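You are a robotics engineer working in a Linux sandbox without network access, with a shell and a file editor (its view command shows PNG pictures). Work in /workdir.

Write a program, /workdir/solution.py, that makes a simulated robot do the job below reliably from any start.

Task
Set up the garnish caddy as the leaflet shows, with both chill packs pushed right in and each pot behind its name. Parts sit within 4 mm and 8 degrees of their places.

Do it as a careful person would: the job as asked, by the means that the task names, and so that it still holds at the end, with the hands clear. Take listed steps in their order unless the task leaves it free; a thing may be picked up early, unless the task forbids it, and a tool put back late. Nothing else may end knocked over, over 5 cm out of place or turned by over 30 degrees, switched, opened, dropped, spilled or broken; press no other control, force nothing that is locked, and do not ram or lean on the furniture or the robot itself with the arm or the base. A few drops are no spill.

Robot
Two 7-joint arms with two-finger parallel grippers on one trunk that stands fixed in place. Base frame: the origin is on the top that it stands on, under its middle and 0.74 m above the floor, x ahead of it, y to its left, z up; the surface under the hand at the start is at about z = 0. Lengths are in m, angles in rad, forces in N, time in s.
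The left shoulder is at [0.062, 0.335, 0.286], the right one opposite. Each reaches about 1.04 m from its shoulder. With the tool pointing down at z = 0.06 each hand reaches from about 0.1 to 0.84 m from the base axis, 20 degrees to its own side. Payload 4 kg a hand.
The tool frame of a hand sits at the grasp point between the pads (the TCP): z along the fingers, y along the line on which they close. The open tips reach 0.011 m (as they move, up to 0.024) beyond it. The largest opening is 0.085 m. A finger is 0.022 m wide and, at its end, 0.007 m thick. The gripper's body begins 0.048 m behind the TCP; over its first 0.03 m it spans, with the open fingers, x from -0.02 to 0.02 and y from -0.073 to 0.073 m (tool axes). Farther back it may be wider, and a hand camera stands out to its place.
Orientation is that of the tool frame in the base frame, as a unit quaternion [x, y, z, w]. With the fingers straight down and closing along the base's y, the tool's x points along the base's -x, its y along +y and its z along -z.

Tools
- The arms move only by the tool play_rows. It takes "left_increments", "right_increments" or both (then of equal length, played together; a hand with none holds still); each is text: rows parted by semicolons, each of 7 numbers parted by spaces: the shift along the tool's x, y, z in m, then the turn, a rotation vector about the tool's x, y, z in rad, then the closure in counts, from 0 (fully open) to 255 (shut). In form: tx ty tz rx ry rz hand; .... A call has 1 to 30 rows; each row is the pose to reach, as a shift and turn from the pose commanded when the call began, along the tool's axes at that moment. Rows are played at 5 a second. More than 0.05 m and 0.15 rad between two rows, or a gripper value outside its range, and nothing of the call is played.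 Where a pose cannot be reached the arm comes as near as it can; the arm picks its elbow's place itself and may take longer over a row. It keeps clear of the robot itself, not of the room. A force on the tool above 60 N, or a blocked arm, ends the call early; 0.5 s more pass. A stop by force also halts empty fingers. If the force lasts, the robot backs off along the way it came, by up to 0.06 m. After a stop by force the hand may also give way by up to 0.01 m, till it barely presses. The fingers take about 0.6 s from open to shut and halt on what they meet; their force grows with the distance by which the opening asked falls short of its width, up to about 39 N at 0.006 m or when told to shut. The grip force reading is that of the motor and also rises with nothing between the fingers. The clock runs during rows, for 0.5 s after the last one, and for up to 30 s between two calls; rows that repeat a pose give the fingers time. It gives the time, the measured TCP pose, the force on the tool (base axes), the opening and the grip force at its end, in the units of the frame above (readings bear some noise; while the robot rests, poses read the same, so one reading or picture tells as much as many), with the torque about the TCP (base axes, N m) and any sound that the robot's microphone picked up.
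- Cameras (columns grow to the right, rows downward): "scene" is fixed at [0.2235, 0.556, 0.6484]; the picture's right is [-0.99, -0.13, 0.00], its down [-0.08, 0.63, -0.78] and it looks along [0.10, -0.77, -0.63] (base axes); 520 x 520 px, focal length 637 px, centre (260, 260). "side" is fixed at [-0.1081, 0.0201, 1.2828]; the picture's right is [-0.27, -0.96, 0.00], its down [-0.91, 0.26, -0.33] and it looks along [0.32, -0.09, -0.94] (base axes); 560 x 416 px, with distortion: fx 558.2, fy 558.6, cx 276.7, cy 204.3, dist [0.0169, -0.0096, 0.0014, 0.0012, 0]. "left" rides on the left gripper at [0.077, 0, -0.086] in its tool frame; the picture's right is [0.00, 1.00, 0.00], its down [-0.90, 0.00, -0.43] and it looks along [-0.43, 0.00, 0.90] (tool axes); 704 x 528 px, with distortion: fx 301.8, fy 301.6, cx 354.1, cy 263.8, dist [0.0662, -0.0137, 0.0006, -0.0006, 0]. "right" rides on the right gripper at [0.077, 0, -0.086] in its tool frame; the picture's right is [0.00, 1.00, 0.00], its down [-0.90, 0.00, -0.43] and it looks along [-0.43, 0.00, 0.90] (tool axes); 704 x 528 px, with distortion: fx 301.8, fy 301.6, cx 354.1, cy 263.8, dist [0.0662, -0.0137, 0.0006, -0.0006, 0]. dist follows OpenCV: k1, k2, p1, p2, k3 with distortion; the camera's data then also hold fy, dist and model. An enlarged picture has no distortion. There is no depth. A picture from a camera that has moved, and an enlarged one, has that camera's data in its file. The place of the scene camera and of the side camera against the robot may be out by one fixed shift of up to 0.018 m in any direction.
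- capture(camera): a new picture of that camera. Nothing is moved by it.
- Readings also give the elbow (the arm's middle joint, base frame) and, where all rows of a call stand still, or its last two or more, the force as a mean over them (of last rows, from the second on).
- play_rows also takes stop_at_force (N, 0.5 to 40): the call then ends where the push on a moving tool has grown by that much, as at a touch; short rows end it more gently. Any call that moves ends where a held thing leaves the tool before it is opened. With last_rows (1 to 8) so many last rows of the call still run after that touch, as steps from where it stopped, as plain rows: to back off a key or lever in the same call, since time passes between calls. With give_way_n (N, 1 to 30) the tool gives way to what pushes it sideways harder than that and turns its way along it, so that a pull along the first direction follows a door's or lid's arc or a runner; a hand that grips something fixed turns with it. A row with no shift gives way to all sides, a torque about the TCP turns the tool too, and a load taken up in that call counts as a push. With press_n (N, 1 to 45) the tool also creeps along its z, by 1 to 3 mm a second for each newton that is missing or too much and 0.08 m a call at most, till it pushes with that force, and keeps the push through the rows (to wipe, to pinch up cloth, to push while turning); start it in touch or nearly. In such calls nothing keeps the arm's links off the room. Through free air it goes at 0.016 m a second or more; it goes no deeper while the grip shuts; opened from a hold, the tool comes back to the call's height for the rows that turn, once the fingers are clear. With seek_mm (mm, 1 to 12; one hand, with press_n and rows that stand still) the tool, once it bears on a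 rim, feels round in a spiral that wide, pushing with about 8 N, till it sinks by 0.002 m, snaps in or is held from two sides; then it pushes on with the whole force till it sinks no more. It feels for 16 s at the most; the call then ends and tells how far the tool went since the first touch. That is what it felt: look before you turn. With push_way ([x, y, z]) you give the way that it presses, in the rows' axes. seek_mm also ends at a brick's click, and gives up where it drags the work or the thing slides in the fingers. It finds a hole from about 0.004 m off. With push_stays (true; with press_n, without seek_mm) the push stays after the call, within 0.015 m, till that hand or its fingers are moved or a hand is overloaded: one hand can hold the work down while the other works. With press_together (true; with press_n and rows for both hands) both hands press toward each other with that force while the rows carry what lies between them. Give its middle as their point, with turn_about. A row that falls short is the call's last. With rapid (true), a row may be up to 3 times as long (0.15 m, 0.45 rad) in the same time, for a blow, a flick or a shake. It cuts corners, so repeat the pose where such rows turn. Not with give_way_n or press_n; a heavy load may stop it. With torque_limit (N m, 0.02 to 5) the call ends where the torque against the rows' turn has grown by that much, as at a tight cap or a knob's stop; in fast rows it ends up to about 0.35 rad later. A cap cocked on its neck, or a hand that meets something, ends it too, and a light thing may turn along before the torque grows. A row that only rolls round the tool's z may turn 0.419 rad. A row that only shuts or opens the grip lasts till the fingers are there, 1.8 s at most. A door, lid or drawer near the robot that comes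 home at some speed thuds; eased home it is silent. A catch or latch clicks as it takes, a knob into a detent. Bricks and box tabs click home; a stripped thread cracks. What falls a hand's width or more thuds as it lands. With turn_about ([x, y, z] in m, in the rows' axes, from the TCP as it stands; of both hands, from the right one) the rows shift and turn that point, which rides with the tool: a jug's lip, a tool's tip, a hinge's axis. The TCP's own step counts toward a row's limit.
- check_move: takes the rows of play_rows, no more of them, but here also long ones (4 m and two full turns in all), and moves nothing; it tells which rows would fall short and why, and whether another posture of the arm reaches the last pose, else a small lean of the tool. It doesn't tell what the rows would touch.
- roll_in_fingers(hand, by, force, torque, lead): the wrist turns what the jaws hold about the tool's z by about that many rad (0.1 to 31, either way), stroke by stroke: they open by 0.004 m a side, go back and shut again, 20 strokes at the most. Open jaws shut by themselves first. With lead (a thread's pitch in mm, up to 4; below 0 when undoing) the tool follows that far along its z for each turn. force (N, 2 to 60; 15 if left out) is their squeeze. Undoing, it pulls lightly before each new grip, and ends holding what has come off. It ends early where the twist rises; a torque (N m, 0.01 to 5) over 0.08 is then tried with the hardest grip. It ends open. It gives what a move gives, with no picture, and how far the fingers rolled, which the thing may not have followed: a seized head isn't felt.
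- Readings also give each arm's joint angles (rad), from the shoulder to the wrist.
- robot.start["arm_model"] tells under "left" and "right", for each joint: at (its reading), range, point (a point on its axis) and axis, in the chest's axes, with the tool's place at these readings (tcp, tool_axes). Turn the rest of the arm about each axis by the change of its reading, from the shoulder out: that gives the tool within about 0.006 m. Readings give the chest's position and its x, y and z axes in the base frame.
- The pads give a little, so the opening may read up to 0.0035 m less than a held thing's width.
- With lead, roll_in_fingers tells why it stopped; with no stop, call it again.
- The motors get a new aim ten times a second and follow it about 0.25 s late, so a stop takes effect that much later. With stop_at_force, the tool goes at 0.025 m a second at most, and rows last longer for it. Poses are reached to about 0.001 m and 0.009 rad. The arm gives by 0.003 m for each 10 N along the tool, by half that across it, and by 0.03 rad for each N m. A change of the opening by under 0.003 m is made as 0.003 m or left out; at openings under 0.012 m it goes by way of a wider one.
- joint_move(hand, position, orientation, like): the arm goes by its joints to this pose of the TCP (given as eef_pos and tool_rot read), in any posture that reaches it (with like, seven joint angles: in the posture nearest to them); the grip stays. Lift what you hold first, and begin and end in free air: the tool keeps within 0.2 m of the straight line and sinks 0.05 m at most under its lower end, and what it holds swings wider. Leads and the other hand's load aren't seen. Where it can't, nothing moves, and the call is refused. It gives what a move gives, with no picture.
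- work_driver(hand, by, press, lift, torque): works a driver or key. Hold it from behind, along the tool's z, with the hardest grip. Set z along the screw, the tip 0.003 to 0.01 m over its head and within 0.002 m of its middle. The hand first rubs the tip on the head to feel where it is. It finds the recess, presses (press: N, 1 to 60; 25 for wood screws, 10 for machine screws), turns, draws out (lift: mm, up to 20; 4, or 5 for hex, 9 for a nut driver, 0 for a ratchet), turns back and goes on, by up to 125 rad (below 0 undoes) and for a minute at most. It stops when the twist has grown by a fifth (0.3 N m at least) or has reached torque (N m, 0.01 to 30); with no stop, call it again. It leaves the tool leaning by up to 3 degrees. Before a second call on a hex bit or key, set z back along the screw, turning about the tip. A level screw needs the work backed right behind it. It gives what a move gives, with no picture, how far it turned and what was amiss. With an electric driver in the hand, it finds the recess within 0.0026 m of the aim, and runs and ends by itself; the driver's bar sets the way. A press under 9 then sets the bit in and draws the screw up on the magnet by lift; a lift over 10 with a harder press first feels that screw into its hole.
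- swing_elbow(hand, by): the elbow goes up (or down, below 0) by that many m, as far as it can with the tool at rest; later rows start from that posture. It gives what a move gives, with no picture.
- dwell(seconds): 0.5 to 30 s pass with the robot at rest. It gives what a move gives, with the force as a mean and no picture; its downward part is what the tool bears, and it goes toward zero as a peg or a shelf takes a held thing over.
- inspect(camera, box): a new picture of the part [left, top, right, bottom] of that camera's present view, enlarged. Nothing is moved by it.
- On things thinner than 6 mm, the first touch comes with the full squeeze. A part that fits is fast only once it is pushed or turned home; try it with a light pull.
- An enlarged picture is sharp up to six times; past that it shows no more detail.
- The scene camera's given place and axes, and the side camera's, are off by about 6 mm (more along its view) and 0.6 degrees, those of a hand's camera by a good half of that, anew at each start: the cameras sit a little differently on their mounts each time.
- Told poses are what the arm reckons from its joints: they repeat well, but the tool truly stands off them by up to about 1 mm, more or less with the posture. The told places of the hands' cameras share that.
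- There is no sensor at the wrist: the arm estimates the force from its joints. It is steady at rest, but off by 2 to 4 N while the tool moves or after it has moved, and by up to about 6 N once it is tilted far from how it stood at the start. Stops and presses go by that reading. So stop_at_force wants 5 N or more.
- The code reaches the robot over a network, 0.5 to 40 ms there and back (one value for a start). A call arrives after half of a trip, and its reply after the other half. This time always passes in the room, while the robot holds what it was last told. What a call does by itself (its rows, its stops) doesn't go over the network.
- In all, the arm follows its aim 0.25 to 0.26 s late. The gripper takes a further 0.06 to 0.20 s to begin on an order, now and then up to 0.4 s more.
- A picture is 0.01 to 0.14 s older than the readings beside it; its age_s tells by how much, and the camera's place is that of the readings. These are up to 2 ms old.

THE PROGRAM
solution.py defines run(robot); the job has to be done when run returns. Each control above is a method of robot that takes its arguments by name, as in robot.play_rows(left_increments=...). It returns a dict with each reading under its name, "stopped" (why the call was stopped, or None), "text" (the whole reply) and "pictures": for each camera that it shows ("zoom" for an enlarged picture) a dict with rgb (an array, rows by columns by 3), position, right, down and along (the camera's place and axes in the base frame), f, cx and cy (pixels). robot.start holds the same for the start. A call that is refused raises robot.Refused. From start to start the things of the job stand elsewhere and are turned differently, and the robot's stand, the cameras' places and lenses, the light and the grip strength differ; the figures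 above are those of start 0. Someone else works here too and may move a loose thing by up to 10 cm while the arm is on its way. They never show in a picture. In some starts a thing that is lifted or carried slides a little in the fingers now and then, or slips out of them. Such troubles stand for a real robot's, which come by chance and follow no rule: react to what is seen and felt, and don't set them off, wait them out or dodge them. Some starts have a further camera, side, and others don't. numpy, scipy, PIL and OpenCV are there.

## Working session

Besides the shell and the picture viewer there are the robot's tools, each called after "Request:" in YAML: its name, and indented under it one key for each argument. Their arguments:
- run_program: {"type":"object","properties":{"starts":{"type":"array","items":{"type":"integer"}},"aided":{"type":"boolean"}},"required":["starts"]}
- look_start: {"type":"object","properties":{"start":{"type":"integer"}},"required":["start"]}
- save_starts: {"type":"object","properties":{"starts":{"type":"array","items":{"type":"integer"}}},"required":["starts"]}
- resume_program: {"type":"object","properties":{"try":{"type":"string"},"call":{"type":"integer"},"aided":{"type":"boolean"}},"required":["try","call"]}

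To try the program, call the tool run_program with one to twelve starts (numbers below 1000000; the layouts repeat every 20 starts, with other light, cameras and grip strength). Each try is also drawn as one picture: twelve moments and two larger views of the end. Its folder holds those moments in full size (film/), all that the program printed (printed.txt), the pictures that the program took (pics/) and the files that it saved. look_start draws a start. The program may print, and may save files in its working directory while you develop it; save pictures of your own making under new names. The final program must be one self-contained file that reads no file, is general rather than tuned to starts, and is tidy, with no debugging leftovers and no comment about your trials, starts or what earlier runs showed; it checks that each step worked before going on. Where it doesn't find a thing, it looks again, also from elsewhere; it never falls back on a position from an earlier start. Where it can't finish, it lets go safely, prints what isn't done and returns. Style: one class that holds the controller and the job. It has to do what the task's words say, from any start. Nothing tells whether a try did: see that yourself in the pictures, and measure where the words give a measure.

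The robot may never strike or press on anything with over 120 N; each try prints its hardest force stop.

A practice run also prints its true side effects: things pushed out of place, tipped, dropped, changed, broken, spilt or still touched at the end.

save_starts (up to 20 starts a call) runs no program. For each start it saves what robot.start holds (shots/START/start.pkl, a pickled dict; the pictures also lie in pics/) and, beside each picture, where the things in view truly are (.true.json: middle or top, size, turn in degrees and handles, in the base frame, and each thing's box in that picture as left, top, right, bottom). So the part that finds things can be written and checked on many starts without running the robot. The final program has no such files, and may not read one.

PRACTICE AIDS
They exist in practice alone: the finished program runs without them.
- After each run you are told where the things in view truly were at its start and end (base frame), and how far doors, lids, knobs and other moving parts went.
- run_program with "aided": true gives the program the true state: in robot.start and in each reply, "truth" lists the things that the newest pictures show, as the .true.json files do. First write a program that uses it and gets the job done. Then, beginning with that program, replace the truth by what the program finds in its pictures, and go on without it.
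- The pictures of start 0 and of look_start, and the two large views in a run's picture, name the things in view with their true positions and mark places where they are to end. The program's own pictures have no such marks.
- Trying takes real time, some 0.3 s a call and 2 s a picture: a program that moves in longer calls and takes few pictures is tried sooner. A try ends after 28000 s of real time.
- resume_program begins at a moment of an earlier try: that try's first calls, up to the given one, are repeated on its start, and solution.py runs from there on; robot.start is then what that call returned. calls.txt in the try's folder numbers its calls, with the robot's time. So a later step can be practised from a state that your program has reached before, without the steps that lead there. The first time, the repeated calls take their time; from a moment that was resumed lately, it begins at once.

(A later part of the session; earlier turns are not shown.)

```bash
cd /workdir && sed -n 380,730p src/b_job.py
```

```text
    def holds(self, hand, thing, pose, spare):
        """The ways in which a hand can hold a thing at a pose, with their costs."""
        arm, shape, ways = self.arms[hand], thing.shape, []
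        points = hand_skin(shape.width + spare)
        for turn in shape.turns:
            tool = pose @ turn @ shape.grip
            joints = posture(arm, tool)
            if joints is None or posture(arm, self.over(tool)) is None:
                continue
            if (room := self.room(hand, tool, thing, points)) > 1:
                cost = (15 * max(0, 8 - room) + 100 * max(0, abs(joints[6]) - 2.4)
                        + 150 * max(0, 0.45 - joints[1]) + max(0, arm.side * tool[1, 3] - 200))
                ways.append(Record(tool=tool, turn=turn, roll=joints[6], cost=cost))
        return ways

    def plan(self, thing, goal, liked=None):
        """The best hand and holds to take a thing from where it is to a goal, or None.
        liked is the side on which the camera should be at the goal."""
        plans = []
        for hand in HANDS:
            picks = self.holds(hand, thing, thing.pose, 12)
            places = self.holds(hand, thing, goal, 8) if picks else []
            roll = self.now[hand + '_joint angles'][6]
            for pick, place in itertools.product(picks, places):
                cost = (pick.cost + place.cost + 70 * (hand != self.hand)
                        + 12 * abs(pick.roll - roll) + 14 * abs(place.roll - pick.roll)
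                        - (0 if liked is None else 50 * place.tool[:3, 0] @ liked))
                plans.append(Record(hand=hand, pick=pick.tool, cost=cost,
                                    turn=place.turn @ inv(pick.turn)))
        return min(plans, key=lambda plan: plan.cost, default=None)

    def free_spots(self, thing):
        """Upright poses on the bare board that are out of the way, the best first."""
        if thing.kind == 'divider':
            slots = [self.block.pose @ slot for slot in BLOCK_SLOTS]
            return [pose for pose in slots if all(norm(difference(other.pose, pose)[0]) > 20
                                                  for other in self.obstacles(thing))]
        base = thing.shape.skin[thing.shape.skin[:, 2] == 0][::3] + UP * 5
        solids = [(other.pose, other.shape.boxes) for other in self.obstacles(thing)]
        solids += [(self.caddy.pose @ frame(seat.place[0, 3]), LANE)
                   for seat in self.seats[:2] if not seat.thing]
        places = grid(np.arange(-270, 271, 15), np.arange(-135, 136, 15), [0])
        spots = []
        for yaw in {round(yaw_of(thing.pose)), round(yaw_of(self.board))}:
            points = apply(self.board, places)[:, None] + apply(frame(yaw=yaw), base)
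            gaps = -gap_to(points * [1, 1, 0], self.board, np.array([box(300, 170, -99, 99)])).max(1)
            inside = gaps > 14
            gaps[inside] += 10
            for pose, boxes in solids:
                gaps[inside] = np.minimum(gaps[inside], gap_to(points[inside], pose, boxes).min(1))
            for place, gap in zip(apply(self.board, places[inside]), gaps[inside]):
                if gap > 8:
                    cost = norm(place[:2] - thing.pose[:2, 3]) + 10 * max(0, 28 - gap)
                    spots.append((cost, frame(*place, yaw)))
        return [pose for _, pose in sorted(spots, key=lambda spot: spot[0])[:40]]

    def carrying_height(self, end):
        """The tool's height at which the hand and its load clear what is on the way to a pose."""
        thing, start = self.held.thing, self.tool()
        points = np.vstack([apply(self.held.grip, thing.shape.skin[::2]),
                            hand_skin(thing.shape.width)[::6]])
        poses = [start] + self.path(start, end, 15)
        swept = np.vstack([apply(shifted(pose, -UP * pose[2, 3]), points) for pose in poses])
        height = BOARD_TOP + 15 - swept[:, 2].min()
        for other in self.obstacles(thing):
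            top = apply(other.pose, other.shape.skin)[:, 2].max()
            level = swept * [1, 1, 0] + UP * (top - 2)
            local = np.abs(apply(inv(other.pose), level) - other.shape.middle) - other.shape.half
            if (close := norm(np.maximum(local, 0), axis=1) < 15).any():
                height = max(height, top + 12 - swept[close, 2].min())
        return height

    # ------------------------------------------------------------ handling

    def pick(self, thing, goal, liked=None):
        """Take a thing so that it can be brought to goal(), looking again on the way down."""
        shape, view = thing.shape, None
        for _ in range(6):
            plan = self.plan(thing, goal(), liked)
            if plan is None:
                raise RuntimeError(f'there is no room to take the {thing.kind}')
            shift, turn = difference(self.over(plan.pick), self.tool())
            if view and plan.hand == self.hand and norm(shift) < 6 and norm(turn) < 8:
                break
            self.take_hand(plan.hand)
            self.rise(TRAVEL_HEIGHT - 10)
            self.set_opening(shape.width + 12)
            self.travel(self.over(plan.pick))
            view = self.look(thing)
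            if not any(other is thing for other in view.seen):
                thing.lost = True
                raise RuntimeError(f'the {thing.kind} is not where it was')
        else:
            raise RuntimeError(f'the {thing.kind} does not stay in one place')
        before, top = thing.pose, apply(thing.pose, shape.skin)[:, 2].max()
        self.glide(shifted(plan.pick, UP * (max(top, 62) + 36 - plan.pick[2, 3])), 25)
        if self.feel(plan.pick, 5) and self.tool()[2, 3] > plan.pick[2, 3] + 2:
            raise RuntimeError(f'the fingers met something over the {thing.kind}')
        self.settle(plan.pick)
        found = self.refit(thing, [self.picture()], 3, in_hand(shape))
        if found.support < 0.45 or norm(found.pose[:2, 3] - thing.pose[:2, 3]) > 4:
            raise RuntimeError(f'the {thing.kind} is not between the fingers')
        self.work_fingers(0)
        if abs(self.opening() - shape.width) > min(3.0, 0.5 * shape.width):
            raise RuntimeError(f'the fingers did not close on the {thing.kind}')
        tool = self.tool()
        held_at = apply(found.pose, (inv(thing.pose) @ plan.pick)[:3, 3])
        thing.pose = shifted(found.pose, tool[:3, 1] * (tool[:3, 1] @ (tool[:3, 3] - held_at)))
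        if shape.play < 1:
            thing.pose = turned(thing.pose, UP * difference(tool, plan.pick)[1][2]
                                - UP * difference(thing.pose, before)[1][2])
        thing.pose[2, 3] = thing.level
        views, spread = self.close_views(thing), np.array([5, 0.5, 0.4, 0.03, 0.03, shape.play])
        thing.pose = fit(views, in_hand(shape), thing.pose, self.blockers(thing), spread, 2,
                         tool[:3, :3]).pose
        if thing.seat:
            thing.seat.thing = thing.seat = None
        thing.holder = None
        self.held = Record(thing=thing, grip=inv(tool) @ thing.pose, turn=plan.turn)

    def close_views(self, thing):
        return [self.picture(), self.picture(apply(thing.pose, thing.shape.skin))]

    def check_grip(self):
        """See whether the held thing has shifted or swung between the pads; gives the views."""
        thing = self.held.thing
        views = self.close_views(thing)
        found = slid_pose(views, in_hand(thing.shape), thing.pose, self.blockers(thing))
        if found.support < 0.5:
            raise RuntimeError(f'the {thing.kind} is not seen well in the fingers')
        thing.pose, self.held.grip = found.pose, inv(self.tool()) @ found.pose
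        return views

    def check_caddy(self, views):
        found = self.refit(self.caddy, views, 2)
        if found.support > 0.7:
            self.relocate(self.caddy, found.pose)
        elif found.share > 0.22 and not self.update(self.caddy, views[0]):
            raise RuntimeError('the caddy is not where it was')

    def tool_for(self, pose):
        """The tool's pose that puts the held thing at a pose."""
        return pose @ self.held.turn @ inv(self.held.grip)

    def carry_over(self, end):
        """Lift the load clear and bring it over the tool pose end."""
        height = max(self.carrying_height(end), end[2, 3] + 10)
        tool = self.tool()
        if height > tool[2, 3]:
            self.glide(shifted(tool, UP * (height - tool[2, 3])), 12)
        self.glide(shifted(end, UP * (height - end[2, 3])), 25, rest=2)

    def is_feasible(self, tool):
        thing = self.held.thing
        return (posture(self.arms[self.hand], tool) is not None
                and self.room(self.hand, tool, thing, hand_skin(thing.shape.width + 6)) > 0.5)

    def release(self, pose, holder=None):
        thing, self.held = self.held.thing, None
        thing.pose, thing.level, thing.holder = pose, pose[2, 3], holder
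        self.work_fingers(thing.shape.width + 8)
        self.rise(self.over(self.tool())[2, 3])

    def put_down(self, pose):
        """Set the held thing on the board, or a divider into its block."""
        thing = self.held.thing
        self.carry_over(self.tool_for(pose))
        with contextlib.suppress(RuntimeError):
            self.check_grip()
        end = self.tool_for(pose)
        if not self.is_feasible(end):
            raise RuntimeError(f'the {thing.kind} cannot be set down as it is held')
        self.glide(shifted(end, UP * (self.tool()[2, 3] - end[2, 3])), 10)
        if not self.feel(shifted(end, UP * 4), 5):
            self.feel(shifted(end, -UP), 1.5)
        if self.tool()[2, 3] > end[2, 3] + 8:
            raise RuntimeError(f'something is under the {thing.kind}')
        self.release(pose, self.block if thing.kind == 'divider' else None)

    def put_away(self):
        """Set the held thing down at a free spot."""
        thing, turn = self.held.thing, self.held.turn
        for pose in self.free_spots(thing):
            ends = [(pose @ turn @ inv(self.held.grip), turn) for turn in thing.shape.turns]
            ends.sort(key=lambda end: norm(difference(end[0], self.tool())[1]))
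            for end, self.held.turn in ends[:4]:
                if self.is_feasible(end):
                    return self.put_down(pose)
        raise RuntimeError(f'there is no spot for the {thing.kind}')

    def let_go(self):
        """Lower the held thing till it touches whatever is under it, and open the fingers."""
        thing, tool = self.held.thing, self.tool()
        self.held, thing.lost = None, True
        self.feel(shifted(tool, UP * (BOARD_TOP + 26 - tool[2, 3])), 3)

    def set_aside(self, thing):
        for pose in self.free_spots(thing):
            if self.plan(thing, pose):
                self.pick(thing, lambda: pose)
                return self.put_down(pose)
        raise RuntimeError(f'the {thing.kind} cannot be set aside')

    # ------------------------------------------------------------ the steps

    def sits_in(self, thing, seat, views):
        """Whether the views show a thing in a seat; if not, notes where it is if that is near."""
        goal = self.caddy.pose @ seat.place
        turn = min(thing.shape.turns, key=lambda t: norm(difference(goal @ t, thing.pose)[1]))
        goal = goal @ turn
        found = fit(views, thing.shape, goal, self.blockers(thing), np.array([3, 3, 2, 2, 2, 3]), 4)
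        shift, turn = difference(found.pose, goal)
        if found.support > 0.5 and norm(shift) < 3.5 and norm(turn) < 5:
            thing.pose, thing.level = found.pose, goal[2, 3]
            thing.lost, thing.holder, thing.seat, seat.thing = False, self.caddy, seat, thing
            return True
        thing.seat = seat.thing = None
        return False

    def confirm(self, thing, seat):
        thing.seat = seat
        views = [self.look(), self.picture(apply(thing.pose, thing.shape.skin))]
        if not self.sits_in(thing, seat, views):
            raise RuntimeError(f'the {thing.kind} is not seen in its place')

    def lower_into(self, thing, seat):
        def goal():
            return self.caddy.pose @ seat.place

        liked = {'pick cup': -1, 'divider': 0, 'hood': 0}.get(thing.kind, 1)
        self.pick(thing, goal, liked * self.caddy.pose[:3, 0])
        self.carry_over(self.tool_for(goal()))
        height = self.tool()[2, 3] - self.tool_for(goal())[2, 3]
        for _ in range(2):
            for _ in range(4):
                self.check_caddy(self.check_grip())
                end = self.tool_for(goal())
                if not self.is_feasible(end):
                    raise RuntimeError(f'the {thing.kind} cannot be put in as it is held')
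                shift, turn = difference(shifted(end, UP * height), self.tool())
                if norm(shift[:2]) < 2.5 and norm(turn) < 1.5:
                    break
                self.carry_over(shifted(end, UP * (height - 10)))
            if self.feel_into(seat, end):
                self.release(goal() @ self.held.turn, self.caddy)
                return self.confirm(thing, seat)
            self.glide(shifted(self.tool(), UP * (end[2, 3] + height - self.tool()[2, 3])), 6, 2)
        raise RuntimeError(f'the {thing.kind} does not go in')

    def feel_into(self, seat, end):
        """Lower the load into its seat, trying a little to each side where it meets a rim."""
        height = seat.depth + 2
        if self.feel(shifted(end, UP * height), 4):
            return False
        for x, y in NUDGES:
            nudged = shifted(end, self.caddy.pose[:3, :2] @ (x, y))
            self.settle(shifted(nudged, UP * height))
            self.feel(shifted(nudged, -UP * 1.5))
            height = self.tool()[2, 3] - end[2, 3]
            if height < (3 if seat.kind == 'hood' else 9):
                return True
            height += 2
            self.glide(shifted(self.tool(), UP * 2))
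        return False

    def clear_lane(self, pack, seat):
        for thing in self.obstacles(pack):
            lane = self.caddy.pose @ frame(seat.place[0, 3])
            if (hasattr(thing.shape, 'grip') and not thing.seat
                    and gap_to(apply(thing.pose, thing.shape.skin), lane, LANE).min() < 3):
                self.set_aside(thing)

    def slide_in(self, pack, seat):
        def goal(y=PACK_HOME, z=BAY_FLOOR):
            return self.caddy.pose @ frame(seat.place[0, 3], y, z)

        def offset():
            return inv(goal(0, 0)) @ pack.pose

        self.clear_lane(pack, seat)
        if (abs(offset()[0, 3]) > 5 or abs(yaw_of(offset())) > 5
                or not PACK_STAGED - 8 < offset()[1, 3] < 0):
            self.pick(pack, lambda: goal(PACK_STAGED, 0))
            self.put_down(goal(PACK_STAGED, 0))
        self.pick(pack, goal)
        start = offset()[1, 3]
        inside = start > PACK_AT_MOUTH + 2
        height = BAY_FLOOR + 0.7 if inside else offset()[2, 3] + BAY_FLOOR + 0.85
        self.glide(shifted(self.tool(), UP * (height - offset()[2, 3])), 3)
        for change in (0, 0.7, -0.6, 1.3):
            self.glide(self.tool_for(goal(start, height + change)), 3, rest=2)
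            self.check_caddy(self.check_grip())
            self.settle(self.tool_for(goal(start, height + change)))
            for y in (PACK_AT_MOUTH + 12, PACK_HOME - 20, PACK_HOME + 0.5):
                if y > start and self.feel(self.tool_for(goal(y, height + change))):
                    break
            if offset()[1, 3] > PACK_HOME - 2:
                self.release(goal(), self.caddy)
                return self.confirm(pack, seat)
            start = max(start, offset()[1, 3] - 6)
        raise RuntimeError('the chill pack does not go in')

    def fill(self, seat):
        if seat.place is None:
            self.read_names()
        loose = [thing for thing in self.things
                 if thing.kind == seat.kind and not thing.seat and not thing.lost]
        if not loose:
            raise RuntimeError(f'the {seat.kind} is not to be seen')
        goal = self.caddy.pose @ seat.place
        thing = min(loose, key=lambda thing: norm(thing.pose[:2, 3] - goal[:2, 3]))
        (self.slide_in if seat.kind == 'chill pack' else self.lower_into)(thing, seat)

    def free_hand(self):
        """Set down what is held and raise the hand."""
        for attempt in range(5):
            with contextlib.suppress(RuntimeError, self.robot.Refused):
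                if self.held:
                    (self.put_away if attempt < 3 else self.let_go)()
                self.work_fingers(max(self.opening() + 8, 20))
                return self.rise()

    def run(self):
        for self.hand in HANDS[::-1]:
            self.swing_to(PARKS[self.hand])
        unsure, trouble = True, None
        while seat := next((seat for seat in self.seats if not seat.thing), None):
            if seat.tries == 7:
                break
            seat.tries += 1
            try:
                self.take_hand(self.hand)
                if unsure or any(thing.lost for thing in self.things):
                    self.survey()
                unsure = False
                self.fill(seat)
            except (RuntimeError, self.robot.Refused) as error:
                unsure, trouble = True, error
                self.free_hand()
        self.travel(PARKS[self.hand])
        if undone := [seat.kind for seat in self.seats if not seat.thing]:
            print(f'Not done: {", ".join(undone)} ({trouble}).')
        else:
            print('The garnish caddy is set up.')


def run(robot):
    CaddyJob(robot).run()
```

```bash
cd /workdir && cat src/c_dev.py src/d_drop.py tmp/st.py tmp/off.py tmp/ed.py tmp/sm.sh; ls runs | head -100; df -h . | tail -1
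```

```text
# ======================= DEV ONLY
import pickle, time, traceback, functools
np.set_printoptions(suppress=True, precision=2, linewidth=200)
_log = open('log.txt', 'w')
_S = Record(fits=[], q=[], call=0, depth=0, states={}, job=None, truth=None, t0=time.time())
def _pp(T): return None if T is None else np.r_[T[:3, 3], Rotation.from_matrix(T[:3, :3]).as_euler('ZYX', degrees=True)].round(2)
def _P(*a): print(f'[{_S.call} {_S.job.now["t"]:.0f}s]' + ' ' * _S.depth, *a, file=_log, flush=True)
class _Robot:
    def __init__(s, r): s.r = r; s.start = r.start; s.Refused = r.Refused
    def __getattr__(s, n):
        f = getattr(s.r, n)
        def g(**k):
            try: x = f(**k)
            except s.Refused as e: _P('REFUSED', n, e); raise
            _S.call += 1; _S.truth = x.get('truth')
            if n in ('play_rows', 'joint_move'):
                h = _S.job.hand; ex = [l for l in x['text'].split('\n') if 'heard' in l or 'short' in l]
                if ex or (x['stopped'] and 'as much as' not in x['stopped']): _P('  CALL', (x['stopped'] or '')[:90], ex, 'F', x[h + '_ft_force'], 'at', x[h + '_eef_pos'])
                q = x[h + '_joint angles']
                _S.q.append((_S.call, h, q, x[h + '_elbow'], x[h + '_eef_pos']))
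                if x['right_elbow'][1] < -.42 or abs(q[2]) > 1.1: _P('  ELBOW', h, q, x[h + '_elbow'])
            return x
        return g
def _wrap(name, show=None):
    f = getattr(CaddyJob, name)
    def g(s, *a, **k):
        _P('>', name, s.hand, *[x.kind for x in a[:1] if hasattr(x, 'kind')]); _S.depth += 1
        try: r = f(s, *a, **k)
        except Exception as e:
            if not getattr(e, 'told', 0): _P('!! ', name, repr(e)); e.told = 1
            raise
        finally: _S.depth -= 1
        if show: _P('<', name, *show(s, r, *a))
        return r
    setattr(CaddyJob, name, g)
def _after(name, show):
    f = getattr(CaddyJob, name)
    def g(s, *a, **k):
        r = f(s, *a, **k); x = show(s, r, *a)
        if x: _P(name, *x)
        return r
    setattr(CaddyJob, name, g)
_fit = fit
def fit(views, shape, *a, **k):
    r = _fit(views, shape, *a, **k); _S.fit = r; _S.fits.append(r); return r
_sm = solve_mount
def solve_mount(x):
    r = _sm(x); _P('mount', _pp(r[0]), 'caddy', _pp(r[1]), 'misfit', r[2]); return r
def _pic(s, v, *a):
    _S.states[_S.call] = dict(hand=s.hand, view={**{k: x for k, x in vars(v).items() if k != 'rgb'}, 'white': s.cameras[s.hand].white}, board=s.board, truth=_S.truth, zoom=bool(a),
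        things=[(t.kind, t.pose, t.lost, t.level, bool(t.seat)) for t in s.things], held=s.held and (s.things.index(s.held.thing) if 0 else [t is s.held.thing for t in s.things].index(True), s.held.grip, None))
_after('picture', _pic)
_up = CaddyJob.update
def _update(s, t, v):
    p0, l0 = t.pose, t.lost; r = _up(s, t, v)
    if (t.lost != l0 and p0 is not None) or (r and p0 is not None and norm(p0[:2, 3] - t.pose[:2, 3]) > 4): _P('  upd', t.kind, 'LOST' if t.lost else _pp(t.pose)[:4], 'was', None if p0 is None else _pp(p0)[:4])
    return r
CaddyJob.update = _update
def _tr(s):
    T = _S.truth; T = (T['things'] if isinstance(T, dict) else T) if T else []
    k = {'hood': 'clear hood'}.get(s.held.thing.kind, s.held.thing.kind); m = apply(s.held.thing.pose, s.held.thing.shape.middle)
    T = sorted([t for t in T if t['name'] == k], key=lambda t: norm(np.array(t['centre']) * 1000 - m))
    return f"true-est {((np.array(T[0]['centre']) * 1000 - m) @ s.tool()[:3, :3]).round(1)} tilt {T[0]['tilt']}" if T else ''
_sup = lambda: f'sup {_S.fit.support:.2f}/{_S.fit.share:.2f}'
for n in ('fill', 'survey', 'set_aside', 'put_away', 'put_down', 'free_hand', 'calibrate'): _wrap(n)
_wrap('pick', lambda s, r, *a: (s.hand, 'grip', _pp(s.held.grip), _sup(), _tr(s), 'w', round(s.opening(), 1)))
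_after('find_board', lambda s, r: (_pp(s.board), _pp(s.caddy.pose)))
_after('read_names', lambda s, r: [[float(x.place[0, 3]) for x in s.seats[5:9]]])
_cg = CaddyJob.check_grip
def _check_grip(s):
    g = s.held.grip; _S.fits = []
    try: return _cg(s)
    finally: _P('check_grip', s.held.thing.kind, 'SLID ' + str((_pp(inv(g) @ s.held.grip)).round(1)) if np.abs(g - s.held.grip).max() > .1 else '', [round(float(f.support), 2) for f in _S.fits], _tr(s))
CaddyJob.check_grip = _check_grip
_after('check_caddy', lambda s, r, *a: (_pp(s.caddy.pose)[:4], _sup()))
_after('sits_in', lambda s, r, t, seat, v: (t.kind, r, _pp(inv(s.caddy.pose @ seat.place) @ _S.fit.pose), _sup()))
_after('feel', lambda s, r, e, *a: r and ('touch, short', difference(e, s.tool())[0].round(1).tolist()))
def run(robot):
    j = _S.job = CaddyJob(_Robot(robot))
    try: j.run()
    except Exception: traceback.print_exc(); _P(traceback.format_exc())
    finally: pickle.dump(_S.states, open('states.pkl', 'wb')); pickle.dump(_S.q, open('q.pkl', 'wb')); _P('END real', round(time.time() - _S.t0), 'cpu', round(time.process_time()))


# ======================= DEV ONLY: drop things on purpose and take pictures of where they land
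import os, random
def _views(j, P, tag):
    out = []
    j.set_opening(85.3)
    for bearing, r, z in [(0, 0, 200), (0, 120, 165), (90, 120, 165), (180, 120, 165), (270, 120, 165)]:
        eye = apply(frame(*P[:2], z, bearing), [r, 0, 0])
        for yaw in (0, 45, -45, 90, -90, 180) if r == 0 else (0, 45, -45, 80, -80):
            tool = frame(*eye, bearing + yaw + 180) @ frame(77) @ DOWN
            q = posture(j.arms[j.hand], tool)
            if q is not None and q[1] > 0.0 and j.room(j.hand, tool, None, hand_skin(85)) > 10:
                try: j.travel(tool)
                except RuntimeError as e: _P('view failed', e); break
                j.picture(); out.append(_S.call); break
    _S.states[out[0]]['drop'] = dict(tag, calls=out, P=P)
    T = [t for c in out for t in (_S.states[c]['truth']['things'] if isinstance(_S.states[c]['truth'], dict) else _S.states[c]['truth']) if t['name'] == {'hood': 'clear hood'}.get(tag['kind'], tag['kind'])]
    T = sorted(T, key=lambda t: norm(np.array(t['centre'][:2]) * 1000 - P[:2]))
    _P('DROP', tag, P.round(), [(t['centre'], t['yaw'], t['tilt']) for t in T[:1]], len(out))
def _drop(j, thing, goal, rng, liked=None):
    j.pick(thing, lambda: goal, liked)
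    end = j.tool_for(goal); h = max(j.carrying_height(end), end[2, 3] + 10); t = j.tool()
    top = shifted(t, UP * (h - t[2, 3])); rows = j.path(t, top, 12); n = len(rows)
    rows += j.path(top, shifted(end, UP * (h - end[2, 3])), 25)
    k = rng.randrange(min(3, len(rows) - 1), min(len(rows), n + 4)) if rng.random() < .55 else rng.randrange(n - 1, len(rows))
    if k > 20: j.play(rows[:k - 8]); rows = rows[k - 8:]; k0, k = k, 8
    else: k0 = k
    j.held = None; back = inv(j.tool()); txt = []; j.set_opening(thing.shape.width + 5)
    for i, p in enumerate((rows + rows[-1:] * 3)[:k + 2]):
        s, r = difference(back @ p, np.eye(4)); txt.append(' '.join(f'{v:.5f}' for v in np.r_[s / 1000, np.radians(r)]) + f' {j.closure[j.hand] if i >= k else 255}')
    P = apply(j.tool(), [0, 0, 0]); g = inv(j.tool()) @ thing.pose
    j.now = j.robot.play_rows(**{j.hand + '_increments': '; '.join(txt)})
    thing.pose = j.tool() @ g; thing.lost = True
    j.play([j.tool()] * 3); j.rise()
    _views(j, apply(thing.pose, thing.shape.middle), dict(kind=thing.kind, row=k0, lift=n, index=[t is thing for t in j.things].index(True)))
    thing.dropped = True
def run(robot):
    j = _S.job = CaddyJob(_Robot(robot)); s = int(''.join(c for c in os.getcwd().split('start')[-1] if c.isdigit()) or 0) if 'start' in os.getcwd() else int(robot.start['left_eef_pos'][0] * 1e4 + robot.start['pictures']['left']['f'] * 100)
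    rng = random.Random(s); mode = s % 3; _P('seed', s, 'mode', mode)
    try:
        for j.hand in HANDS[::-1]: j.swing_to(PARKS[j.hand])
        j.take_hand(j.hand); j.survey(); j.read_names()
        def attempt(f, *a):
            try: f(*a)
            except (RuntimeError, j.robot.Refused) as e: _P('!! skip', e); j.free_hand(); j.look()
        def drop(seat):
            T = [t for t in j.things if t.kind == seat.kind and not t.seat and not t.lost and not hasattr(t, 'dropped')]
            if not T: return
            goal = j.caddy.pose @ (frame(seat.place[0, 3], PACK_STAGED, 0) if seat.kind == 'chill pack' else seat.place)
            t = min(T, key=lambda t: norm(t.pose[:2, 3] - goal[:2, 3])); t.dropped = True
            _drop(j, t, goal, rng)
        plan = {0: 'DD--D---- D'.replace(' ', '') + '-', 1: '--PPPDDDDDD', 2: '--DDD---DDD'}[mode]
        plan = {0: 'DDDDD----D-', 1: '--PPPDDDDDD', 2: '--DDDPDPDDD'}[mode]
        for seat, what in zip(j.seats, plan):
            if what == 'D': attempt(drop, seat)
            if what == 'P': attempt(j.fill, seat)
    except Exception: traceback.print_exc(); _P(traceback.format_exc())
    finally: pickle.dump(_S.states, open('states.pkl', 'wb')); _P('END real', round(time.time() - _S.t0))
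from off import *
import glob
def states(run): return pickle.load(open(f'/workdir/runs/{run}/states.pkl','rb'))
def view(run,S,c):
    s=S[c]; F=sorted([f for f in glob.glob(f'/workdir/runs/{run}/pics/*.png') if '/000_' not in f],key=lambda f:int(f.split('/')[-1].split('_')[0])); f=F[len(F)-len(S)+list(S).index(c)]; raw=np.array(Image.open(f).convert('RGB'))
    v=Record(**s['view']); v.raw=raw; v.rgb=cv2.GaussianBlur(raw.astype(np.float32),(0,0),.6)*np.float32(100/v.white); v.s=s; return v
def truth(s):
    T=s['truth']; return [tpose(t)+(t['tilt'],) for t in (T['things'] if isinstance(T,dict) else T)] if T else []
def blk(s,but=None): return [(T,SHAPES[k].boxes) for i,(k,T,l,_,_) in enumerate(s['things']) if i!=but and not l and SHAPES[k].opaque]
def half(im): return cv2.resize(im,None,fx=.5,fy=.5,interpolation=cv2.INTER_AREA)
import sys,pickle,json,time; sys.path.insert(0,'/workdir/src')
from a_head import *
from PIL import Image
np.set_printoptions(suppress=True,precision=2,linewidth=160)
TOLD=np.eye(4); TOLD[:3,:3]=Rotation.from_matrix(np.column_stack([[0,1,0],[-.902,0,-.431],[-.431,0,.902]])).as_matrix(); TOLD[:3,3]=77,0,-86
def mk(p,mount=np.eye(4),white=None,board=None,w=None):
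    C=np.eye(4); C[:3,:3]=Rotation.from_matrix(np.column_stack([p['right'],p['down'],p['along']])).as_matrix(); C[:3,3]=np.array(p['position'])*1000
    v=Record(rgb=cv2.GaussianBlur(p['rgb'].astype(np.float32),(0,0),.6),raw=p['rgb'],told=C,camera=C@mount,tool=C@inv(TOLD),opening=p.get('w',.085)*1000 if w is None else w,focus=np.array([p['f'],p.get('fy',p['f'])]),centre=np.array([p['cx'],p['cy']])-.5,dist=p.get('dist',np.zeros(5)))
    if white is None:
        pts=apply(board if board is not None else frame(340,-80,12,-90),grid(np.arange(-270,271,8),np.arange(-140,141,8),[0])); pts=pts[in_sight(v,pts,[])]
        c=colours(v,pts); c=c[tinted(c,((-40,320),(0,.33),(45,190)))]; white=np.median(c,0)
    v.white=white; v.rgb*=100/white; return v
def load(f,**k): return mk(pickle.load(open(f,'rb')),**k)
NAME={'garnish caddy':'caddy','clear hood':'hood','divider block':'block','grey prep board':'board'}
def tpose(t):
    k=NAME.get(t['name'],t['name']); c=np.array(t['centre'])*1000; z=c[2]-t['size'][2]*500
    if k=='board': z=12
    T=frame(c[0],c[1],z,t['yaw'])
    if k=='caddy': T=T@frame(-22.6)
    return k,T
def draw(v,items,sc=1,blk=[]):
    im=cv2.resize(v.raw,None,fx=sc,fy=sc,interpolation=cv2.INTER_CUBIC)
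    for sh,T in items:
        P,O,M,_=edges_seen(v,sh,T,blk); off,st,px=match(v,P,O,M,.9); ok=(st>.15)&(np.abs(off)<.5+.9*px)
        for q,o in zip((project(v,P)+.5)*sc-.5,ok): cv2.circle(im,(int(round(q[0])),int(round(q[1]))),1 if sc>1 else 0,(0,255,0) if o else (255,0,255),-1)
    return im
def show(ims,cols=2,f='m'):
    h=max(i.shape[0] for i in ims); w=max(i.shape[1] for i in ims); W=np.zeros((h*((len(ims)+cols-1)//cols),w*cols,3),np.uint8)
    for k,i in enumerate(ims): W[k//cols*h:k//cols*h+i.shape[0],k%cols*w:k%cols*w+i.shape[1]]=i
    Image.fromarray(W).save(f'/workdir/tmp/{f}.png')
def pp(T): return np.r_[T[:3,3],Rotation.from_matrix(T[:3,:3]).as_euler('ZYX',degrees=True)].round(2)
class Ed:
    def __init__(s,f): s.f='/workdir/src/'+f; s.s=open(s.f).read()
    def rep(s,a,b):
        assert s.s.count(a)==1,(s.s.count(a),a[:80]); s.s=s.s.replace(a,b)
    def cut(s,a,b,new):
        assert s.s.count(a)==1,(s.s.count(a),a); i=s.s.index(a); j=s.s.index(b,i+len(a)); s.s=s.s[:i]+new+s.s[j:]
    def save(s): open(s.f,'w').write(s.s)
# short summary of logs: only the unusual lines
for d in "$@"; do echo "=== $d"; grep -E '!!|SLID|upd |CALL|ELBOW|REFUSED|touch|False|Traceback|Error|END|read_names' $d/log.txt | grep -vE "touch, short \[[^,]*, [^,]*, -?[0-3]\.[0-9]\]" | sed -e 's/  */ /g' -e 's/RuntimeError//' | awk '/ELBOW/{if(e++>1)next}1' | cut -c1-170 | head -${N:-24}; done
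002_start0
003_start4
004_start0
005_start0
006_start0
007_start0
008_start0
009_start1
009_start12
009_start18
009_start21
009_start26
009_start6
009_start8
009_start9
010_start1
011_start0
012_start0
012_start2
013_start1
013_start10
013_start11
013_start12
013_start13
013_start2
013_start3
013_start5
013_start6
013_start7
013_start8
013_start9
014_start14
014_start15
014_start16
014_start17
014_start18
014_start19
014_start20
014_start22
014_start23
014_start4
/dev/vda        252G  3.5G   78G   5% /
```

```bash
cd /workdir && grep -n -B4 -A3 "slipped out" runs/00[89]*/log.txt runs/01[0-3]*/log.txt | cut -c1-210 | head -150
```

```text
runs/013_start1/log.txt-11-[43 83s]  > pick left chill pack
runs/013_start1/log.txt-12-[55 101s]  < pick left grip [ 34.65  -0.1   25.47  89.91   0.46 179.99] sup 0.89/1.00 true-est [ 0.7 -0.6 -0.3] tilt 0 w 24.0
runs/013_start1/log.txt-13-[55 101s]  > put_down left
runs/013_start1/log.txt-14-[56 101s]     CALL stopped in row 5 (left hand): the held thing left the tool; the commanded pose is now the  [] F [-0.3, -2.4, -0.5] at [0.3583, -0.2863, 0.0862]
runs/013_start1/log.txt:15:[56 103s]   !!  put_down RuntimeError('the chill pack slipped out of the fingers')
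runs/013_start1/log.txt-16-[56 103s] > free_hand left
runs/013_start1/log.txt-17-[58 106s] > survey left
runs/013_start1/log.txt-18-[61 118s]    upd chill pack [ 388.87 -284.99   11.97  -87.05] was [ 392.87 -283.85   60.74  -86.36]
--
runs/013_start1/log.txt-202-[744 1075s] > fill left divider
runs/013_start1/log.txt-203-[744 1075s]  > pick left divider
runs/013_start1/log.txt-204-[756 1090s]  < pick left grip [   0.39   -0.22   47.32  -89.98    0.4  -179.91] sup 1.00/0.78 true-est [ 0.2 -0.   0.1] tilt 0 w 2.9
runs/013_start1/log.txt-205-[757 1090s]    CALL stopped in row 6 (left hand): the held thing left the tool; the commanded pose is now the  [] F [0.3, 0.9, -2.9] at [0.4121, 0.1743, 0.1168]
runs/013_start1/log.txt:206:[757 1092s]  !!  fill RuntimeError('the divider slipped out of the fingers')
runs/013_start1/log.txt-207-[757 1092s] > free_hand left
runs/013_start1/log.txt-208-[759 1095s] > survey left
runs/013_start1/log.txt-209-[762 1109s]    upd divider [413.5  175.5   16.99 178.35] was [412.23 174.76  69.48 178.68]
--
runs/013_start12/log.txt-74-[310 481s]  > pick right pick cup
runs/013_start12/log.txt-75-[323 507s]  < pick right grip [   0.08   -0.18   52.55  120.     -0.29 -179.83] sup 0.80/1.00 true-est [-0.1  0.5 -0.3] tilt 1 w 29.7
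runs/013_start12/log.txt-76-[324 507s]    CALL  ['heard: thud'] F [0.1, -0.3, -2.3] at [0.1987, -0.1063, 0.157]
runs/013_start12/log.txt-77-[325 509s]    CALL stopped in row 1 (right hand): the held thing left the tool; the commanded pose is now the [] F [0.1, -0.4, -1.9] at [0.1987, -0.1062, 0.1567]
runs/013_start12/log.txt:78:[325 509s]  !!  fill RuntimeError('the pick cup slipped out of the fingers')
runs/013_start12/log.txt-79-[325 509s] > free_hand right
runs/013_start12/log.txt-80-[327 512s] > survey right
runs/013_start12/log.txt-81-[340 556s] > fill right pick cup
--
runs/013_start3/log.txt-51-[227 338s] > fill left olive pot
runs/013_start3/log.txt-52-[227 338s]  > pick left olive pot
runs/013_start3/log.txt-53-[238 351s]  < pick left grip [   0.31   -0.13   53.65 -179.96   -0.16  179.98] sup 0.92/1.00 true-est [ 0.2  0.4 -0.3] tilt 0 w 48.0
runs/013_start3/log.txt-54-[239 351s]    CALL stopped in row 8 (left hand): the held thing left the tool; the commanded pose is now the  [] F [-0.5, 0.0, 0.1] at [0.2398, 0.1103, 0.1554]
runs/013_start3/log.txt:55:[239 353s]  !!  fill RuntimeError('the olive pot slipped out of the fingers')
runs/013_start3/log.txt-56-[239 353s] > free_hand left
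runs/013_start3/log.txt-57-[241 356s] > survey left
runs/013_start3/log.txt-58-[244 362s]    upd olive pot [239.82 109.4   11.98  74.6 ] was [240.08 110.01 101.75  74.85]
--
runs/013_start8/log.txt-73-[309 442s] > fill left pick cup
runs/013_start8/log.txt-74-[309 442s]  > pick left pick cup
runs/013_start8/log.txt-75-[322 465s]  < pick left grip [ -0.    -0.08  52.06  60.    -0.01 180.  ] sup 0.74/1.00 true-est [-0.2  0.8 -0.1] tilt 0 w 30.0
runs/013_start8/log.txt-76-[323 465s]    CALL stopped in row 6 (left hand): the held thing left the tool; the commanded pose is now the  [] F [-0.3, 0.4, 0.3] at [0.2178, -0.185, 0.1319]
runs/013_start8/log.txt:77:[323 467s]  !!  fill RuntimeError('the pick cup slipped out of the fingers')
runs/013_start8/log.txt-78-[323 467s] > free_hand left
runs/013_start8/log.txt-79-[325 471s] > survey left
runs/013_start8/log.txt-80-[328 486s]    upd pick cup [ 216.39 -183.28   12.      0.82] was [ 217.73 -184.96   79.84   -0.41]
--
runs/013_start9/log.txt-11-[43 82s]  > pick left chill pack
runs/013_start9/log.txt-12-[55 100s]  < pick left grip [  34.28   -0.22   26.21   89.96   -0.   -180.  ] sup 0.89/1.00 true-est [ 0.2  0.  -0.4] tilt 0 w 24.0
runs/013_start9/log.txt-13-[55 100s]  > put_down left
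runs/013_start9/log.txt-14-[57 102s]     CALL stopped in row 5 (left hand): the held thing left the tool; the commanded pose is now the  [] F [1.4, -0.4, 0.2] at [0.306, -0.2019, 0.1056]
runs/013_start9/log.txt:15:[57 103s]   !!  put_down RuntimeError('the chill pack slipped out of the fingers')
runs/013_start9/log.txt-16-[57 103s] > free_hand left
runs/013_start9/log.txt-17-[59 106s] > survey left
runs/013_start9/log.txt-18-[66 124s]    upd chill pack [ 355.66 -259.03   12.03  -97.67] was [ 340.25 -200.65   79.38  -87.9 ]
```

```bash
cd /workdir && N=30 bash tmp/sm.sh runs/014_start20 runs/014_start17 runs/014_start23 runs/014_start4
```

```text
=== runs/014_start20
[26 64s] read_names [-80.4, -26.8, 26.8, 80.4]
[72 149s] CALL stopped in row 6 (left hand): the held thing left the tool; the commanded pose is now the [] F [-1.8, 0.2, 0.8] at [0.45, 0.1259, 0.12]
[94 199s] upd divider [ 449.18 125.11 16.89 -179.95] was [ 449.97 124.96 72.22 -179.84]
[182 361s] upd olive pot [281.39 14.07 12. 51.57] was [283.38 14.9 101.61 48.13]
[200 383s] feel touch, short [0.4, -0.8, -29.4]
[205 388s] feel touch, short [0.7, 0.1, -29.7]
[210 393s] feel touch, short [0.4, -0.2, -29.2]
[215 398s] feel touch, short [-0.5, 0.2, -30.8]
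[220 403s] feel touch, short [0.1, 0.6, -29.0]
[225 408s] feel touch, short [0.3, 0.4, -29.6]
[230 413s] feel touch, short [0.0, 0.2, -29.7]
[235 418s] feel touch, short [0.8, 0.6, -29.3]
[240 423s] feel touch, short [1.0, 0.3, -29.2]
[249 434s] feel touch, short [0.5, 0.2, -29.5]
[254 439s] feel touch, short [1.2, 0.2, -29.5]
[259 444s] feel touch, short [1.1, 0.6, -28.6]
[264 449s] feel touch, short [0.1, 0.4, -30.0]
[269 454s] feel touch, short [0.8, 0.3, -28.5]
[274 459s] feel touch, short [1.2, 0.5, -29.3]
[279 464s] feel touch, short [0.7, -0.1, -29.3]
[284 469s] feel touch, short [0.1, 0.5, -29.6]
[289 474s] feel touch, short [0.4, 0.8, -29.5]
[291 477s] !! fill ('the lemon pot does not go in')
[291 477s] !! skip the lemon pot does not go in
[292 477s] CALL ['left hand out of reach, approached as far as the arm can: row 7 (row 7: the arm would meet the other arm; short by 0.019 m and 0.0 rad)'] F [0.2, 0.6, 0
[292 479s] !! put_down ('the arm fell short')
[293 479s] CALL ['left hand out of reach, approached as far as the arm can: row 1 (row 1: the arm would meet the other arm; short by 0.018 m and 0.0 rad)'] F [-0.4, 0.9, 
[293 480s] !! put_down ('the arm fell short')
[294 480s] CALL ['left hand out of reach, approached as far as the arm can: row 1 (row 1: the arm would meet the other arm; short by 0.018 m and 0.0 rad)'] F [-0.4, 1.0, 
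[294 481s] !! put_down ('the arm fell short')
=== runs/014_start17
[26 62s] read_names [-80.4, -26.8, 26.8, 80.4]
[94 193s] upd divider [449.32 176.38 16.81 179.57] was [442.39 158.34 82.72 172.78]
[208 407s] !! pick ('the lemon pot is not between the fingers')
[208 407s] !! skip the lemon pot is not between the fingers
[211 410s] upd lemon pot [310.15 196.19 11.92 46.47] was [224.44 200.17 11.98 29.29]
[306 596s] END real 855
=== runs/014_start23
[26 64s] read_names [-80.4, -26.8, 26.8, 80.4]
[126 255s] upd divider [ 484.78 177.57 16.96 -179.69] was [475.18 162.41 84.05 173.39]
[156 298s] !! pick ('the olive pot is not between the fingers')
[156 298s] !! skip the olive pot is not between the fingers
[159 301s] upd olive pot [269.23 29.13 12.05 78.56] was [240.51 110.09 11.97 -14.8 ]
[300 567s] END real 874
=== runs/014_start4
[26 64s] read_names [-80.4, -26.8, 26.8, 80.4]
[110 188s] feel touch, short [-0.4, 0.4, -15.2]
[110 188s] !! pick ('the fingers met something over the cherry pot')
[110 188s] !! skip the fingers met something over the cherry pot
[113 192s] upd cherry pot [309.71 129.6 12.08 10.53] was [284.08 146.41 11.99 9.89]
[169 310s] upd olive pot [191.66 59.04 11.93 75.95] was [190.38 60.57 75.93 74.61]
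[203 385s] upd lemon pot [216.81 -39.11 11.98 0.13] was [259.38 -7.04 96. -49.54]
[235 444s] upd onion pot [280.94 66.41 11.98 79.45] was [280.1 67.16 75.89 81.7 ]
[298 566s] END real 848
```

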